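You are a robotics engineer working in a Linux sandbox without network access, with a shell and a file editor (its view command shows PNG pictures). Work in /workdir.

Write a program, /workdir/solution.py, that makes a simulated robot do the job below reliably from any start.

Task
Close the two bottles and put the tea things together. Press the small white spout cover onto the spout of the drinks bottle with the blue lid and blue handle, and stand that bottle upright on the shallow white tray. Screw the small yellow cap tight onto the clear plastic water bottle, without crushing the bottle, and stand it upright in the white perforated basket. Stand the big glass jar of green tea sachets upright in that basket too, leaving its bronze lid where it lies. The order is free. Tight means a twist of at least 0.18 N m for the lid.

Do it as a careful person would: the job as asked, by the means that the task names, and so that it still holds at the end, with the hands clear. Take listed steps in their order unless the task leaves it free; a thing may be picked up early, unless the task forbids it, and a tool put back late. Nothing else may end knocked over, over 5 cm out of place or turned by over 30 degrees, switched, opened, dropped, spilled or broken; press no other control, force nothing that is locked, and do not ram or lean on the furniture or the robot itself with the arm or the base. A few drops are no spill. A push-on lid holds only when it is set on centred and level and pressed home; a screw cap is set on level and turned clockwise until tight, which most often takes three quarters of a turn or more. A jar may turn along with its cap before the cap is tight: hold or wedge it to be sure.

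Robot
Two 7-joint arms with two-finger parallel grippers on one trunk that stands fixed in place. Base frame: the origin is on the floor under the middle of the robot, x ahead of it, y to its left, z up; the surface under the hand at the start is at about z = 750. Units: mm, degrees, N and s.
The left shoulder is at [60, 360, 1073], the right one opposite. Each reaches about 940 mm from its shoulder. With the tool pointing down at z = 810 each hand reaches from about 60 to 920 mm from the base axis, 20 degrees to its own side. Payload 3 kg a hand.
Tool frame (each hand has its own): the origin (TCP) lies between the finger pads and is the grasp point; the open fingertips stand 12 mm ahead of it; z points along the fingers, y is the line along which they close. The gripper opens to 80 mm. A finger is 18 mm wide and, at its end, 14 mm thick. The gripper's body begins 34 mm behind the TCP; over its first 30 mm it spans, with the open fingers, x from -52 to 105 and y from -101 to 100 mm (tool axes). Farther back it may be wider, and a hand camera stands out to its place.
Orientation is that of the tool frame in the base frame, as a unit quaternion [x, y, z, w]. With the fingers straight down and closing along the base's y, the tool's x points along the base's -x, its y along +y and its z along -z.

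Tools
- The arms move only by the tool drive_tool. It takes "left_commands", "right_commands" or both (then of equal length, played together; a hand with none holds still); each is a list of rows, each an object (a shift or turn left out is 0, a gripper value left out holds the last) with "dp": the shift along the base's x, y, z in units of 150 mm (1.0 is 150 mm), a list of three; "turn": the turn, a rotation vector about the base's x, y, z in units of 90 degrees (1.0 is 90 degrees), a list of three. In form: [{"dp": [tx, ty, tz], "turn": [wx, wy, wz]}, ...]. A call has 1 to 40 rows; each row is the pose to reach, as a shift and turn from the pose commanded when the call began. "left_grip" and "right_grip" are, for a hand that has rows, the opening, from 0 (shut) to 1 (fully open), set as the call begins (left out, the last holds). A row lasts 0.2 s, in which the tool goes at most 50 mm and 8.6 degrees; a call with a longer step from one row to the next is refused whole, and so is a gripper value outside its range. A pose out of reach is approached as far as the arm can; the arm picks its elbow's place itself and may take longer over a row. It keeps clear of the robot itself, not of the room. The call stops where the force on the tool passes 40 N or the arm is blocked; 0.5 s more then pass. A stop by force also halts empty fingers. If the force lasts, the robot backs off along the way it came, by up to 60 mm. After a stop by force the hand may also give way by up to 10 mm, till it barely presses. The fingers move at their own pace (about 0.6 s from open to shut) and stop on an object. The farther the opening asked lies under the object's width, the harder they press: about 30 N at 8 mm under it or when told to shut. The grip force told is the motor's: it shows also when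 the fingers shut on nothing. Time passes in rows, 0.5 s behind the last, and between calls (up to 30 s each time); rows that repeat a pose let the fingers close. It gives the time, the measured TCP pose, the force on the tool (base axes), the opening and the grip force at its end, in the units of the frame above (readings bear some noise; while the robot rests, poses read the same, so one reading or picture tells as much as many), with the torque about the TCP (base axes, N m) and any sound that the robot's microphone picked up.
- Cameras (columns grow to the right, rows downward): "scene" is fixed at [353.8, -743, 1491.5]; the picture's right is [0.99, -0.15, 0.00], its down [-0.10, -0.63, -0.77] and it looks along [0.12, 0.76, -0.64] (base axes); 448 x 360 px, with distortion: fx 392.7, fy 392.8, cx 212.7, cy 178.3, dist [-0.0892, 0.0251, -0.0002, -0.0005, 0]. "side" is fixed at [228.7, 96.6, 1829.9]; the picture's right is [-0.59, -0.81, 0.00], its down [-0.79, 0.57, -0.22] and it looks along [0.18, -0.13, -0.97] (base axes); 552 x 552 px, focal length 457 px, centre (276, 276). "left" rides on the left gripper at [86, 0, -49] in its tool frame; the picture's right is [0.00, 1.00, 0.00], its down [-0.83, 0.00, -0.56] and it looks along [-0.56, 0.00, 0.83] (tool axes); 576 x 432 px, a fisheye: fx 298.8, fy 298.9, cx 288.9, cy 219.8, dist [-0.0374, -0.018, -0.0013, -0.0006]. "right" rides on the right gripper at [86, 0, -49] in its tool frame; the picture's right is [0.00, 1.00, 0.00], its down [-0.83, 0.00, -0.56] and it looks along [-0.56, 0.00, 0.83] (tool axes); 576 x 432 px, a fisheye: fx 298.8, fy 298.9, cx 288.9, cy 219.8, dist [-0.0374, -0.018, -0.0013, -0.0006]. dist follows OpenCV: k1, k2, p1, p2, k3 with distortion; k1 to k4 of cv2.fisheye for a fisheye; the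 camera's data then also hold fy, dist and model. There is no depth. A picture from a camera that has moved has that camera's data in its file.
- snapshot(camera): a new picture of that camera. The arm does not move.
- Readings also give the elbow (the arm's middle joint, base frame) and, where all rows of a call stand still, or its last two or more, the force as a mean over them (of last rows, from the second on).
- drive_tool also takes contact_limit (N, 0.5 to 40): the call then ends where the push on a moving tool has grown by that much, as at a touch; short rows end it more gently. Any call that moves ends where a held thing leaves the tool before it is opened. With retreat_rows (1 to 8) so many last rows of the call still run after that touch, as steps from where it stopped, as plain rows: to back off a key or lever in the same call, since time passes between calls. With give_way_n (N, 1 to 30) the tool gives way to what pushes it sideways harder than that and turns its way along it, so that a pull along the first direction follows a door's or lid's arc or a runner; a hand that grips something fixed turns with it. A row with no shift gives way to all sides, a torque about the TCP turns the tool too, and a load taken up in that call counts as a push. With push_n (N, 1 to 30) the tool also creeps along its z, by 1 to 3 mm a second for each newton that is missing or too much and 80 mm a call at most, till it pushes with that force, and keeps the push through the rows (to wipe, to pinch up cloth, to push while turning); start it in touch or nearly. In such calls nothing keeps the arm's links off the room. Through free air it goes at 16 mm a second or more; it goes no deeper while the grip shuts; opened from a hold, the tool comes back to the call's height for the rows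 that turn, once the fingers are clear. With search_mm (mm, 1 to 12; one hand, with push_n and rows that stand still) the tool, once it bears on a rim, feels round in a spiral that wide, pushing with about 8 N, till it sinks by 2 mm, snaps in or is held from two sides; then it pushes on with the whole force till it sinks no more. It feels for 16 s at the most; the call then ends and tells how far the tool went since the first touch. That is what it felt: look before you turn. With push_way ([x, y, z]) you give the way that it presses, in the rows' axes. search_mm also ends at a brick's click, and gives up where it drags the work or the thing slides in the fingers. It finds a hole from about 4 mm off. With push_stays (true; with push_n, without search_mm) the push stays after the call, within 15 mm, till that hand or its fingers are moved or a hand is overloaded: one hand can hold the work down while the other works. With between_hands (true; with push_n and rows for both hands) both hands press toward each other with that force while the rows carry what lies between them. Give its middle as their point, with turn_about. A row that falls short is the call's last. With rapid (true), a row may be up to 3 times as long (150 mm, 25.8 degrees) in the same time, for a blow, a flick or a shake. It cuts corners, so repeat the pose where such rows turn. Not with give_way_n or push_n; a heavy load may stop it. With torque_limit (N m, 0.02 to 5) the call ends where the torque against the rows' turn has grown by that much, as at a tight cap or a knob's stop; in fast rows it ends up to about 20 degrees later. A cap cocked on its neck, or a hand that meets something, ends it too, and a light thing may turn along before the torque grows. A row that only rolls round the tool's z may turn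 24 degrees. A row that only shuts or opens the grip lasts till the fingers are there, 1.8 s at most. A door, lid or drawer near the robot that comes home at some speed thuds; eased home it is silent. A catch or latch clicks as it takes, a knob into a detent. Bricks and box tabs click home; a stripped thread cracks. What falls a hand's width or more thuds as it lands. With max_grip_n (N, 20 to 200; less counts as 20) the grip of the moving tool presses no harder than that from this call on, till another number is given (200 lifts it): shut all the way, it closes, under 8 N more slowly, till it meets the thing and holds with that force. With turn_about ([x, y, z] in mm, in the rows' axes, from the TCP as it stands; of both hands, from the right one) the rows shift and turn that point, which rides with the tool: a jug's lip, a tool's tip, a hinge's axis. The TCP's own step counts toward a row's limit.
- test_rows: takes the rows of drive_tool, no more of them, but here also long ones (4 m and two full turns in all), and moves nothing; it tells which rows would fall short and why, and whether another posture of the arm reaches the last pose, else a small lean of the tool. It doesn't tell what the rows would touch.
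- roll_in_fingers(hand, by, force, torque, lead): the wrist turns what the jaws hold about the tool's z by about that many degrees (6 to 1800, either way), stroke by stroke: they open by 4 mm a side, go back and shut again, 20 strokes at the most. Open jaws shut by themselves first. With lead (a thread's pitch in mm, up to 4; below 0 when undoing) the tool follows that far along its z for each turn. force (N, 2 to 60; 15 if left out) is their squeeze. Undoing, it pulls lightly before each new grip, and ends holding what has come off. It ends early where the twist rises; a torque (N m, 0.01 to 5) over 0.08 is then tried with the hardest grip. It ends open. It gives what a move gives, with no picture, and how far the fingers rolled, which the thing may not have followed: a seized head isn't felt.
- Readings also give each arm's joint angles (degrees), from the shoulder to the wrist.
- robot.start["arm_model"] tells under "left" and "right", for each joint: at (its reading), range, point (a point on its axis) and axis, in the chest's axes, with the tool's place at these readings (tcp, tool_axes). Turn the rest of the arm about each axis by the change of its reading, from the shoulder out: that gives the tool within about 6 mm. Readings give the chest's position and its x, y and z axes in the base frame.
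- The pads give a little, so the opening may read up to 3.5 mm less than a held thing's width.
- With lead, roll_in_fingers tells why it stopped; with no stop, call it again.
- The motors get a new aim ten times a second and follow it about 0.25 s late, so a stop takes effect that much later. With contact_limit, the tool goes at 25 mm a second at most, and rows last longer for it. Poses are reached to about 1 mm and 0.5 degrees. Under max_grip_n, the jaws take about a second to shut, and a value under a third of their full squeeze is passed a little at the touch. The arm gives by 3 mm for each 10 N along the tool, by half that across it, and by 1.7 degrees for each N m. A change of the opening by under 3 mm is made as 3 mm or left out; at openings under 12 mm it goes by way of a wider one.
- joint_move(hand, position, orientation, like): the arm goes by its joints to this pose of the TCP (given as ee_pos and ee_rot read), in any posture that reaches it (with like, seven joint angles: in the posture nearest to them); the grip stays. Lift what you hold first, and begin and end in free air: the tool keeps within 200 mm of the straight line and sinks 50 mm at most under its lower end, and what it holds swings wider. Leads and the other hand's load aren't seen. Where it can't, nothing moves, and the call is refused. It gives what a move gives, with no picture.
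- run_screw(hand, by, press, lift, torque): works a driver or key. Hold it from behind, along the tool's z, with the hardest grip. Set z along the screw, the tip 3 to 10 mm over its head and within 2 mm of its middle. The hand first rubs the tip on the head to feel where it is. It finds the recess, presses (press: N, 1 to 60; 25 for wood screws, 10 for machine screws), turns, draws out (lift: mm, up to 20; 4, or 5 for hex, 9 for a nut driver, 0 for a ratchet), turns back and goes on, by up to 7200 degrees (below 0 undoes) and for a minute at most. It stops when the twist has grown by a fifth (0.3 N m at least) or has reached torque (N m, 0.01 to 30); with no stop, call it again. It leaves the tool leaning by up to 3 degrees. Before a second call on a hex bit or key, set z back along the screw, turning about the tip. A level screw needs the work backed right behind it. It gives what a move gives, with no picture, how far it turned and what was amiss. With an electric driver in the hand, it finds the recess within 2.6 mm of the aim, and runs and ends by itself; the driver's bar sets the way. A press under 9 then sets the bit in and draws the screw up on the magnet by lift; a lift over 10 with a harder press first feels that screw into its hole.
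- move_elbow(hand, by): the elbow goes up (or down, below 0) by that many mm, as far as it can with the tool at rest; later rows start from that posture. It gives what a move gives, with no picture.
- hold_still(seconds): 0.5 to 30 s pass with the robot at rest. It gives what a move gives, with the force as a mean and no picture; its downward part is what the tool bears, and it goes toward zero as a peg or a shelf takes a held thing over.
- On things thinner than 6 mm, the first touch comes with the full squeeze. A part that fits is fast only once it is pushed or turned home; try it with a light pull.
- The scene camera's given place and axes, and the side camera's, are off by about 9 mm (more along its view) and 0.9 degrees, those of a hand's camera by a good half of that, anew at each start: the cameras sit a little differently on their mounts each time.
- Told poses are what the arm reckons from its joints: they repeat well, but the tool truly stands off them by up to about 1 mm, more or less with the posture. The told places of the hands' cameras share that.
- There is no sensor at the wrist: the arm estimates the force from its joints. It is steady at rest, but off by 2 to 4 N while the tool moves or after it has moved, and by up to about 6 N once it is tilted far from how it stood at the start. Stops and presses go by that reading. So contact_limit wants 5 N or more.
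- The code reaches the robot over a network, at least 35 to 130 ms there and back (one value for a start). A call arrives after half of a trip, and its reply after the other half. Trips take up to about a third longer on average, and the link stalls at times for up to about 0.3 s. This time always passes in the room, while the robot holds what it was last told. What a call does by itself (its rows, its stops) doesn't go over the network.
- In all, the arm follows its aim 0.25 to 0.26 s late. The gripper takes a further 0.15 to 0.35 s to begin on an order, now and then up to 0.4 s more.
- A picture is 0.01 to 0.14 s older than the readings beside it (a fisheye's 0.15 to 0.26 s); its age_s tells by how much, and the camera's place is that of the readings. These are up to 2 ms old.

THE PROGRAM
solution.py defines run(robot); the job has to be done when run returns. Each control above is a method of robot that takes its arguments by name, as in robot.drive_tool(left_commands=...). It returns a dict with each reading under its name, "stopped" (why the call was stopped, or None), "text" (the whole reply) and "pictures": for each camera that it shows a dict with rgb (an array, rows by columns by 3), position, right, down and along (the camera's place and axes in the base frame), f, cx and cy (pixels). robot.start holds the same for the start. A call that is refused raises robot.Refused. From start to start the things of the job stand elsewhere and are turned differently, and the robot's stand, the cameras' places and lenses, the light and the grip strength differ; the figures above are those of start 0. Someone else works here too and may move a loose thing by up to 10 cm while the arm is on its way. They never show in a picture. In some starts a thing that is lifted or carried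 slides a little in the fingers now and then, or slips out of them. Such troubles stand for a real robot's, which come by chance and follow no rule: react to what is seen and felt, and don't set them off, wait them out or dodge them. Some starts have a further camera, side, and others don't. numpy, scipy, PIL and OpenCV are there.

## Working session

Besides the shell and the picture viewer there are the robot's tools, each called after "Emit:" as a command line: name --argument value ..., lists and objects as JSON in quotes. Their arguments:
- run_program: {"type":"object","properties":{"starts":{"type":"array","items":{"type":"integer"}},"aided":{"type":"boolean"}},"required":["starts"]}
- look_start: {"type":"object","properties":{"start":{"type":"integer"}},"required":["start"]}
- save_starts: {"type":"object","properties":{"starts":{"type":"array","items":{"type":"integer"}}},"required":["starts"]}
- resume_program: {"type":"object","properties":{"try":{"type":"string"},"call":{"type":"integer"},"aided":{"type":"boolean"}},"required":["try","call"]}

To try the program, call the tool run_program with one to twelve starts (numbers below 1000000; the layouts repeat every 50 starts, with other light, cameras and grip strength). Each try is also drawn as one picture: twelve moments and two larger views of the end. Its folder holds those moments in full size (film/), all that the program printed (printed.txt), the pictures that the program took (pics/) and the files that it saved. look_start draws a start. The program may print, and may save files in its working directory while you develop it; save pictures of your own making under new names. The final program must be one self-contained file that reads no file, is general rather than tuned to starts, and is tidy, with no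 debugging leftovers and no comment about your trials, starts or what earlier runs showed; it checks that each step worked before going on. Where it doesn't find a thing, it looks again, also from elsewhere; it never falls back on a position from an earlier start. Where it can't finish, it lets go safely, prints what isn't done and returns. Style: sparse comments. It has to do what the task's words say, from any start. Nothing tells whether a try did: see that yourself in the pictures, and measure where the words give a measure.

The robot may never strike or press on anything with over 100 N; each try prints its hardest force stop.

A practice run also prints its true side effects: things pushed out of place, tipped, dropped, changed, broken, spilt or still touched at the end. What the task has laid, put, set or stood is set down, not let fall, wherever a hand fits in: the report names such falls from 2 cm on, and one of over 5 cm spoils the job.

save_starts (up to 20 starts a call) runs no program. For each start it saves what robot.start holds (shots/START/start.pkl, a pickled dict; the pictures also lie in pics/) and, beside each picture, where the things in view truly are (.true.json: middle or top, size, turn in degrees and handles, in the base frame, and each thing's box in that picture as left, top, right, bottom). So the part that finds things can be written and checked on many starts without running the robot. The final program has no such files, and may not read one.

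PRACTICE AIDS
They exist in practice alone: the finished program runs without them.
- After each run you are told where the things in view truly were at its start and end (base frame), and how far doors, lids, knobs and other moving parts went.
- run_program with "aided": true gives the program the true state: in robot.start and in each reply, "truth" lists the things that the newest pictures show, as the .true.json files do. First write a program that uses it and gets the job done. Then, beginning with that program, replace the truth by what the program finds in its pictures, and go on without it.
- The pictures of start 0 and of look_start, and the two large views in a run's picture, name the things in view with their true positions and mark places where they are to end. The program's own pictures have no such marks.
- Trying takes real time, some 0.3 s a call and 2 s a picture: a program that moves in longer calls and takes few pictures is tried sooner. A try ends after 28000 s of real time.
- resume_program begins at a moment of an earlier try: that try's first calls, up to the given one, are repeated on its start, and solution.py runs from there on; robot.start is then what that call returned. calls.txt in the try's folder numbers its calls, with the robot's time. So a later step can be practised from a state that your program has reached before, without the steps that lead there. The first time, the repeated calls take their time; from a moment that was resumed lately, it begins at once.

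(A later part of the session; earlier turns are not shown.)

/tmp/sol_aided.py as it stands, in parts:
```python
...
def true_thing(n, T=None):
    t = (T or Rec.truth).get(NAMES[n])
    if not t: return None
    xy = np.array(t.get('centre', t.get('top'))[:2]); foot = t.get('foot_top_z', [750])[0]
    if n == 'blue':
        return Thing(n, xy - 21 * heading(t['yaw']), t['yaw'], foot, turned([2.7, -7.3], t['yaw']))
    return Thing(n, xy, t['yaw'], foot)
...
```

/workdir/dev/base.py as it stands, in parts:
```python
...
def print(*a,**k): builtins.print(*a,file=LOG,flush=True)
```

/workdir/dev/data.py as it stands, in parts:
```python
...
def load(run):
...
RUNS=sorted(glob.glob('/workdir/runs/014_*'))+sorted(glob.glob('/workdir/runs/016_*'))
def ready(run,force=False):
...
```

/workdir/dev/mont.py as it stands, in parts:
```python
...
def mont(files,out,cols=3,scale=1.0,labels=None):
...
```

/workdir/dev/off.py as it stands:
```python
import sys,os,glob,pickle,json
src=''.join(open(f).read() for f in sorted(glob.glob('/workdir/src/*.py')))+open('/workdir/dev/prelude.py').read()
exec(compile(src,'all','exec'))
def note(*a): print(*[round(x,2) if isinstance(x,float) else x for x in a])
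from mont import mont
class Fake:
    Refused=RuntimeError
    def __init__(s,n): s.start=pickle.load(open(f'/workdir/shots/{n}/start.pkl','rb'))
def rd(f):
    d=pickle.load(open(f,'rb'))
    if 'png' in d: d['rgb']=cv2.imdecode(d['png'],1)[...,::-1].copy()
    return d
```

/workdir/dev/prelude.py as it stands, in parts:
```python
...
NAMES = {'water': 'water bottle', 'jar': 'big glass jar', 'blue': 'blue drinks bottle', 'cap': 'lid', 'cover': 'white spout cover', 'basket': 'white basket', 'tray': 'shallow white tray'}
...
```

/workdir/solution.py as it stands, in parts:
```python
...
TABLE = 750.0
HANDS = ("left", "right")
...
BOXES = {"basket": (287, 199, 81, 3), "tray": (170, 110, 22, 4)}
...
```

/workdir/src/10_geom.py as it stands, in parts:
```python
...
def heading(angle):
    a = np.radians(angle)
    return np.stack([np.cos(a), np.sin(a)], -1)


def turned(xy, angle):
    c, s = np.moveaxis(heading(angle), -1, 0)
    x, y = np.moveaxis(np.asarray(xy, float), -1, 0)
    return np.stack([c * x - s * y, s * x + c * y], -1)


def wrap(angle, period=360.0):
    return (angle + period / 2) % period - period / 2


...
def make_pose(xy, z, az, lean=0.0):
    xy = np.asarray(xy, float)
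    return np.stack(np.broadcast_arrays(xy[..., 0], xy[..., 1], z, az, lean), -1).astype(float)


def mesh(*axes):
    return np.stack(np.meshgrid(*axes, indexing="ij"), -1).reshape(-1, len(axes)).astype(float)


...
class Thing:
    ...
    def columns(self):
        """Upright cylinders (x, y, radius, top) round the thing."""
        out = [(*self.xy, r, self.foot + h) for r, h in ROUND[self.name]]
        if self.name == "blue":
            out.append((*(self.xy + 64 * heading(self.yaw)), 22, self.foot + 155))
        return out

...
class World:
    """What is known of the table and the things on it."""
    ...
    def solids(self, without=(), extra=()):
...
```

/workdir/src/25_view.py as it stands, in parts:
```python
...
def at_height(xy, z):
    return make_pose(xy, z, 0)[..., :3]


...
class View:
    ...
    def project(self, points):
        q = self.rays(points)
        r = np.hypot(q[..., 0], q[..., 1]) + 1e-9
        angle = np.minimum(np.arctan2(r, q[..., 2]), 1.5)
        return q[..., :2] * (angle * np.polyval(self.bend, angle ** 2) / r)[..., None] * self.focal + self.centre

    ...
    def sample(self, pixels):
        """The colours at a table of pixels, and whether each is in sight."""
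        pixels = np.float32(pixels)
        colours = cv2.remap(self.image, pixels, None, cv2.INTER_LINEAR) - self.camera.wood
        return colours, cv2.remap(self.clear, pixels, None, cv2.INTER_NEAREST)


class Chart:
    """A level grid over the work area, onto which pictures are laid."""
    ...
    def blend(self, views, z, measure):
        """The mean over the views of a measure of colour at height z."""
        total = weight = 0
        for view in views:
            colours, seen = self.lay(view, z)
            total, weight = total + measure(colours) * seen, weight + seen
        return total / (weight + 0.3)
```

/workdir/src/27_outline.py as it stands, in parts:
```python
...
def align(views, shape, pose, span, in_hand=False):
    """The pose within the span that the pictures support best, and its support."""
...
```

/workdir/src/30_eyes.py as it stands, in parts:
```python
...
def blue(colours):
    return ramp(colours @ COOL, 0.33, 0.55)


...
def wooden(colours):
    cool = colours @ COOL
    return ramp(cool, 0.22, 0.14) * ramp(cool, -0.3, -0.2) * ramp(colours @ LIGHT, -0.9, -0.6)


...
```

View /workdir/start0/pics/000_scene.png

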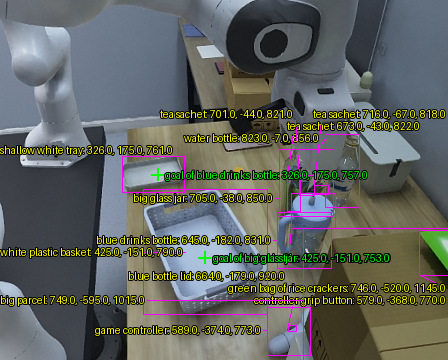

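View /workdir/start0/pics/000_side.png

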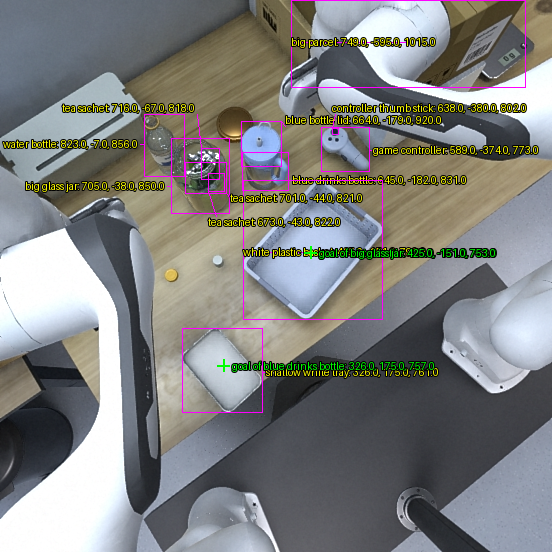

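```bash
cd /workdir/dev && cat > c1.py <<'EOF'
from data import *
ch=Chart(2.5); ims=[];lab=[]
for r in RUNS[:6]:
    cams,vs=ready(r)
    for v in [v for v in vs if v.tag=='first']:
        c,s=ch.lay(v,TABLE)
        im=np.clip(np.exp(c+v.camera.wood)-8,0,255)[...,::-1]*(s>0)[...,None]
        ims.append(np.uint8(im[::-1,::-1]).copy()); lab.append(r[-8:]+str(v.shift))
mont(ims,'../view/a.png',4,0.8,lab)
EOF
python3 c1.py
```

```text
(no output)
```

View /workdir/view/a.png

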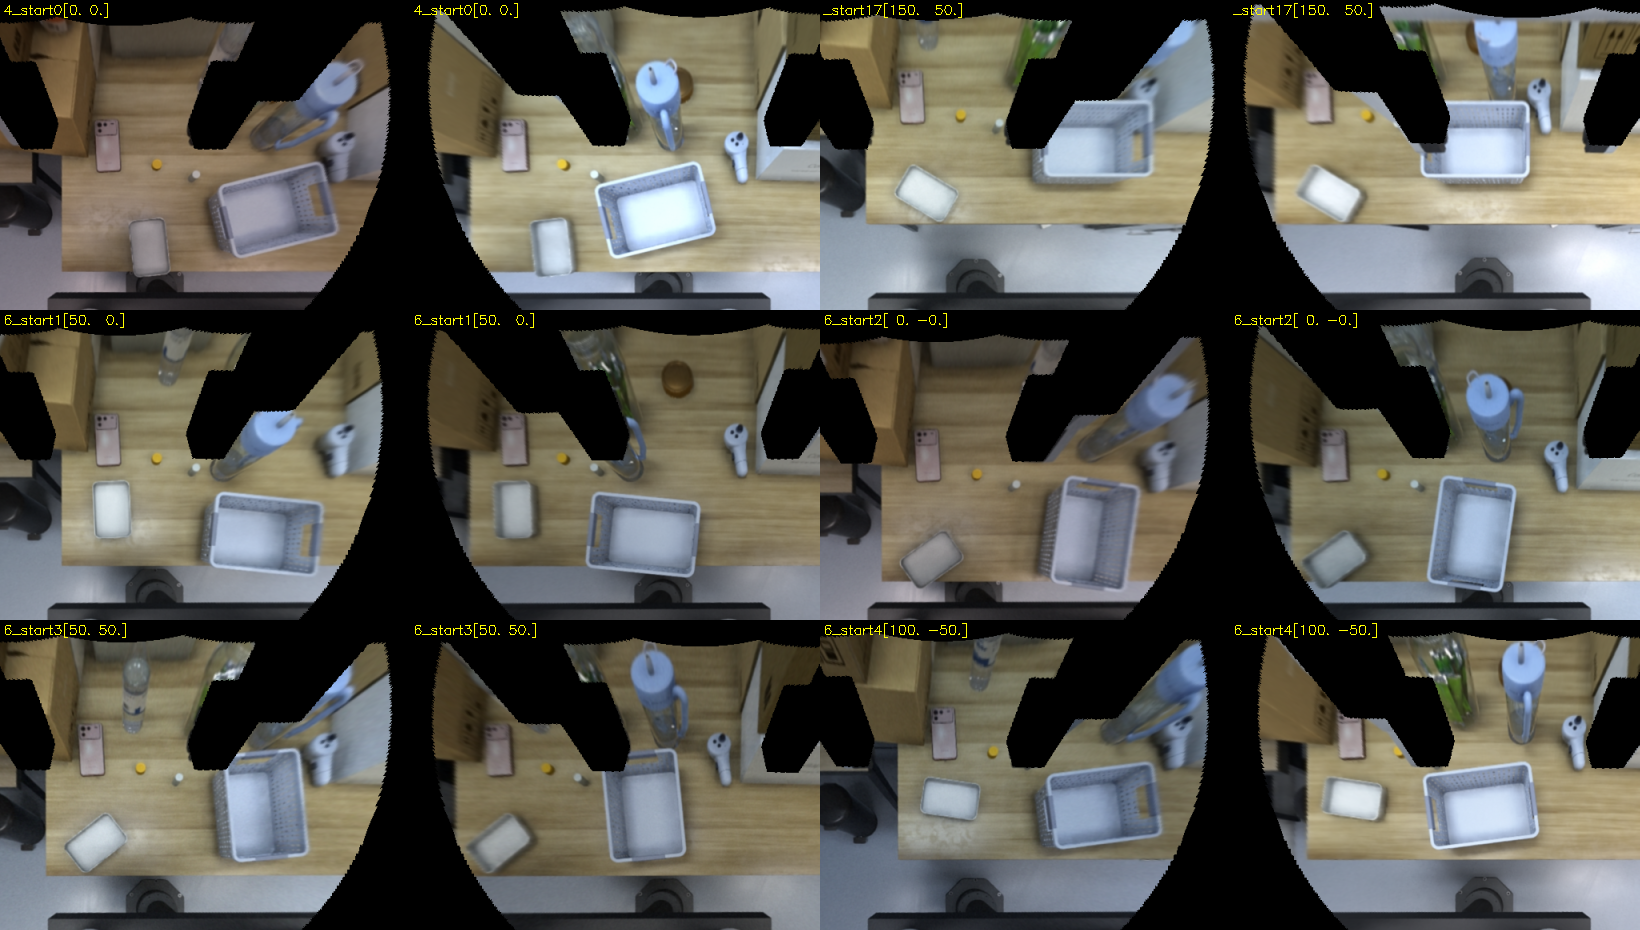

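```bash
cd /workdir/dev && cat > c2.py <<'EOF'
from data import *
ch=Chart(2.5)
def find_wood(views, region):
    for camera in {v.camera for v in views}:
        laid=[ch.lay(v,TABLE) for v in views if v.camera is camera]
        camera.wood=camera.wood+np.median(np.concatenate([c[(s>0)&region] for c,s in laid]),0)
def edge(profile, places, reach=12):
    step=np.convolve(profile, np.r_[np.ones(reach),-np.ones(reach)],'valid')
    return places[reach:][step.argmax()], step.max()/reach
x,y=ch.xy[...,0],ch.xy[...,1]
ims=[];lab=[]
for r in RUNS:
    cams,vs=load(r); first=[v for v in vs if v.tag=='first']
    find_wood(first,(abs(x-600)<200)&(abs(y)<350)); w0={h:c.wood for h,c in cams.items()}
    wood=ch.blend(first,TABLE,wooden)
    near,s1=edge(wood[:,abs(y[0])<350].mean(1),x[:,0])
    left,s2=edge(wood[abs(x[:,0]-near-130)<110].mean(0)[::-1][:130],y[0,::-1])
    cams,vs=ready(r); sv=[v for v in vs if v.tag in('first','survey')]
    print(r[-8:],near-240-vs[0].shift[0],left-445-vs[0].shift[1],round(s1,2),round(s2,2),[w0[h]-cams[h].wood for h in HANDS])
    T=sv[-1].T; th={n:true_thing(n,T) for n in NAMES}
    W=World(); W.things=th; S=W.solids()
    tot=wt=0
    for v in sv:
        c,s=ch.lay(v,TABLE+10)
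        mask=v.clear.copy()
        for t in th.values():
            if t.name in BOXES:
                l,w,h,_=BOXES[t.name]; P=mesh((-l/2-5,l/2+5),(-w/2-5,w/2+5),(0,h+3)); parts=[np.c_[t.xy+turned(P[:,:2],t.yaw),P[:,2]+TABLE]]
            else: parts=[np.concatenate([at_height((a,b)+(rr+5)*heading(np.arange(0,360,30)),z) for z in (TABLE,top)]) for a,b,rr,top in t.columns()]
            for P in parts: cv2.fillConvexPoly(mask,cv2.convexHull(np.int32(v.project(P))),0)
        keep=v.clear; v.clear=mask; c,s=ch.lay(v,TABLE+10); v.clear=keep
        tot=tot+(1-wooden(c))*s; wt=wt+s
    m=tot/(wt+0.3)
    ims.append(cv2.cvtColor(np.uint8(m[::-1,::-1]*255),cv2.COLOR_GRAY2BGR)); lab.append(r[-8:])
mont(ims,'../view/a.png',4,0.8,lab)
EOF
python3 c2.py
```

```text
4_start0 7.5 7.5 0.61 0.7 [array([0.04, 0.04, 0.07], dtype=float32), array([-0.01, -0.03, -0.07], dtype=float32)]
_start17 0.0 -2.5 0.64 0.65 [array([0.18, 0.17, 0.18], dtype=float32), array([0.03, 0.03, 0.07], dtype=float32)]
6_start1 10.0 0.0 0.43 0.73 [array([0.09, 0.1 , 0.12], dtype=float32), array([-0.09, -0.1 , -0.1 ], dtype=float32)]
6_start2 10.0 2.5 0.41 0.72 [array([0.02, 0.02, 0.05], dtype=float32), array([ 0.01, -0.01, -0.04], dtype=float32)]
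6_start3 12.5 -2.5 0.77 0.69 [array([0.05, 0.06, 0.12], dtype=float32), array([-0.01, -0.02, -0.06], dtype=float32)]
6_start4 5.0 -5.0 0.71 0.68 [array([0.01, 0.01, 0.05], dtype=float32), array([0.08, 0.07, 0.08], dtype=float32)]
6_start5 10.0 -5.0 0.49 0.7 [array([ 0.01,  0.  , -0.02], dtype=float32), array([-0.15, -0.15, -0.18], dtype=float32)]
6_start6 10.0 -5.0 0.73 0.65 [array([0.08, 0.07, 0.05], dtype=float32), array([0.08, 0.07, 0.06], dtype=float32)]
6_start7 15.0 0.0 0.56 0.72 [array([0.05, 0.04, 0.03], dtype=float32), array([0.04, 0.03, 0.03], dtype=float32)]
6_start8 2.5 5.0 0.7 0.69 [array([0.1 , 0.1 , 0.12], dtype=float32), array([-0.03, -0.06, -0.1 ], dtype=float32)]
```

View /workdir/view/a.png

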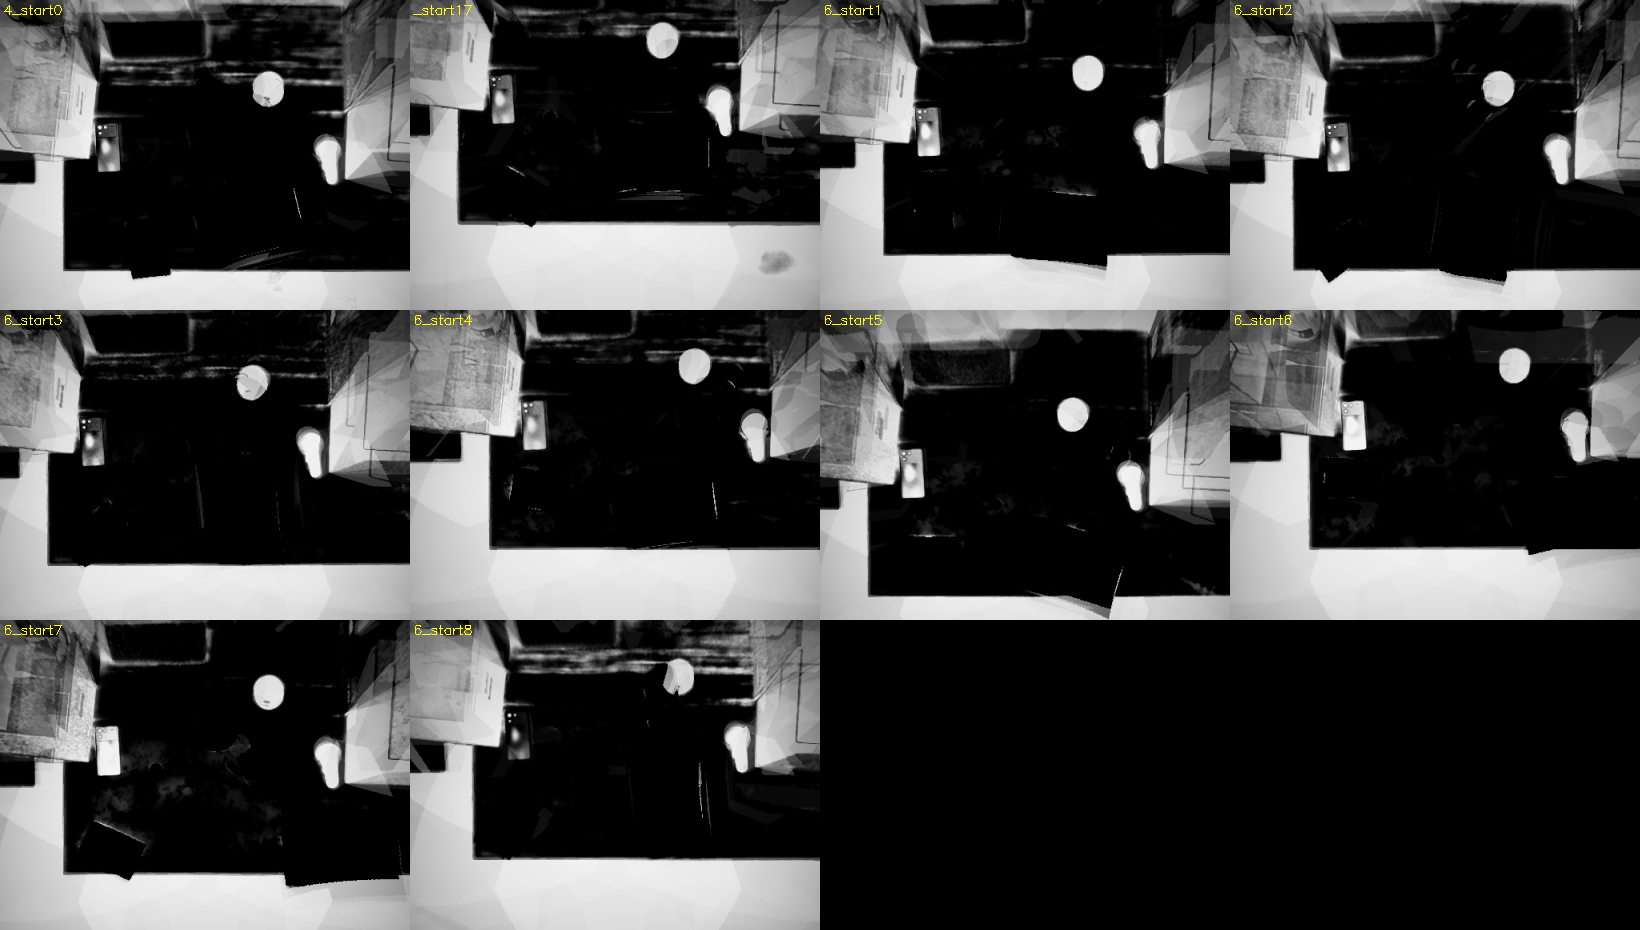

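```bash
cd /workdir/dev && cat > c3.py <<'EOF'
from data import *
ch=Chart(2.5)
for r in RUNS:
    cams,vs=ready(r); sv=[v for v in vs if v.tag in('first','survey')]; d=vs[0].shift
    M=[ch.blend(sv,TABLE+8,lambda c:c@m) for m in (COOL,GREEN,LIGHT)]
    x,y=ch.xy[...,0]-d[0],ch.xy[...,1]-d[1]
    R={'phone':(abs(x-620)<45)&(abs(y-301)<25),'lid':np.hypot(x-820,y+200)<30,'back':(abs(x-950)<60)&(abs(y+200)<150),'front':(abs(x-500)<20)&(abs(y-400)<25)}
    print(r[-8:],*[f'{k} '+' '.join(str(np.percentile(m[g],[5,95])) for m in M[:2]) for k,g in R.items() if k!='lid'],'lid',[round(float(np.median(m[R['lid']])),2) for m in M])
EOF
python3 c3.py
```

```text
4_start0 phone [0.15 0.21] [-0.1  -0.08] back [-0.17 -0.  ] [0.01 0.04] front [-0.09 -0.05] [0.   0.01] lid [-0.17, 0.03, -0.38]
_start17 phone [0.16 0.22] [-0.11 -0.08] back [-0.16 -0.09] [0.02 0.04] front [-0.09 -0.05] [0.01 0.02] lid [-0.21, 0.03, -0.47]
6_start1 phone [0.17 0.24] [-0.11 -0.08] back [-0.13 -0.06] [0.01 0.03] front [-0.08 -0.04] [0.   0.02] lid [-0.31, 0.05, -0.55]
6_start2 phone [0.17 0.23] [-0.11 -0.08] back [-0.13  0.04] [-0.01  0.03] front [-0.09 -0.05] [0.01 0.02] lid [-0.02, 0.01, -0.35]
6_start3 phone [0.15 0.21] [-0.11 -0.08] back [-0.15 -0.02] [0.01 0.03] front [-0.1  -0.06] [0.01 0.02] lid [0.11, -0.01, -0.26]
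6_start4 phone [0.17 0.23] [-0.11 -0.08] back [-0.14 -0.07] [0.02 0.04] front [-0.06  0.01] [-0.01  0.01] lid [-0.15, 0.03, -0.41]
6_start5 phone [0.18 0.25] [-0.12 -0.08] back [-0.12 -0.05] [0.01 0.03] front [-0.07 -0.02] [0.   0.02] lid [-0.14, 0.02, -0.34]
6_start6 phone [0.21 0.27] [-0.12 -0.09] back [-0.08 -0.01] [0.   0.02] front [-0.03  0.32] [-0.06  0.01] lid [-0.24, 0.04, -0.56]
6_start7 phone [0.22 0.28] [-0.12 -0.09] back [-0.11 -0.04] [0.01 0.03] front [-0.04  0.01] [-0.    0.01] lid [-0.27, 0.05, -0.52]
6_start8 phone [0.13 0.19] [-0.09 -0.06] back [-0.16 -0.07] [0.03 0.05] front [-0.11 -0.07] [0.02 0.03] lid [-0.17, 0.03, -0.4]
```

```bash
cd /workdir/dev && cat > c4.py <<'EOF'
from data import *
A=np.arange(0,360,3.)
for r in RUNS:
    cams,vs=ready(r); sv=[v for v in vs if v.tag in('first','survey')]
    t=true_thing('blue',sv[-1].T)
    p,s=align(sv,SHAPES['blue'],make_pose(t.xy+3,750,0),(12,12,0,0,0))
    q,s2=align(sv,SHAPES['spout'],p,(10,10,0,0,0))
    o=(q-p)[:2]; y1=np.degrees(np.arctan2(o[1],o[0]))+69.7
    out=[]
    for z,rr in ((145,(52,60,68)),(120,(68,74)),(90,(68,74))):
        P=at_height(p[:2]+np.array(rr)[:,None,None]*heading(A),750+z)
        tot=0
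        for v in sv:
            c,ok=v.sample(v.project(P)); tot=tot+(blue(c)*ok).sum(0)
        tot=np.real(np.fft.ifft(np.fft.fft(tot)*np.fft.fft((abs(wrap(A))<7)*1.0-(abs(wrap(A))<20)*5/13)))
        out.append(round(wrap(A[tot.argmax()]-t.yaw)))
    print(r[-8:],p[:2]-t.xy,round(s,2),round(s2,2),'spout',np.hypot(*o).round(1),round(wrap(y1-t.yaw)),out)
EOF
python3 c4.py
```

```text
4_start0 [-1.88  0.  ] 0.52 0.22 spout 5.9 -2 [0, 0, 0]
_start17 [0.38 0.75] 0.46 0.17 spout 7.1 0 [0, 0, -6]
6_start1 [-0.75 -0.56] 0.57 0.3 spout 6.2 1 [1, 1, -2]
6_start2 [0.75 0.19] 0.52 0.24 spout 6.7 2 [1, 1, 4]
6_start3 [0.75 0.38] 0.5 0.27 spout 6.7 4 [2, -1, 2]
6_start4 [-0.19  0.75] 0.51 0.13 spout 6.0 -1 [0, 0, 0]
6_start5 [0.19 0.19] 0.51 0.27 spout 6.0 8 [-2, -2, -2]
6_start6 [2.06 0.19] 0.47 0.23 spout 6.4 -2 [0, -3, -3]
6_start7 [1.31 0.56] 0.49 0.22 spout 6.2 -2 [-1, -1, -4]
6_start8 [0.   0.75] 0.44 0.09 spout 6.4 1 [1, 1, -2]
```

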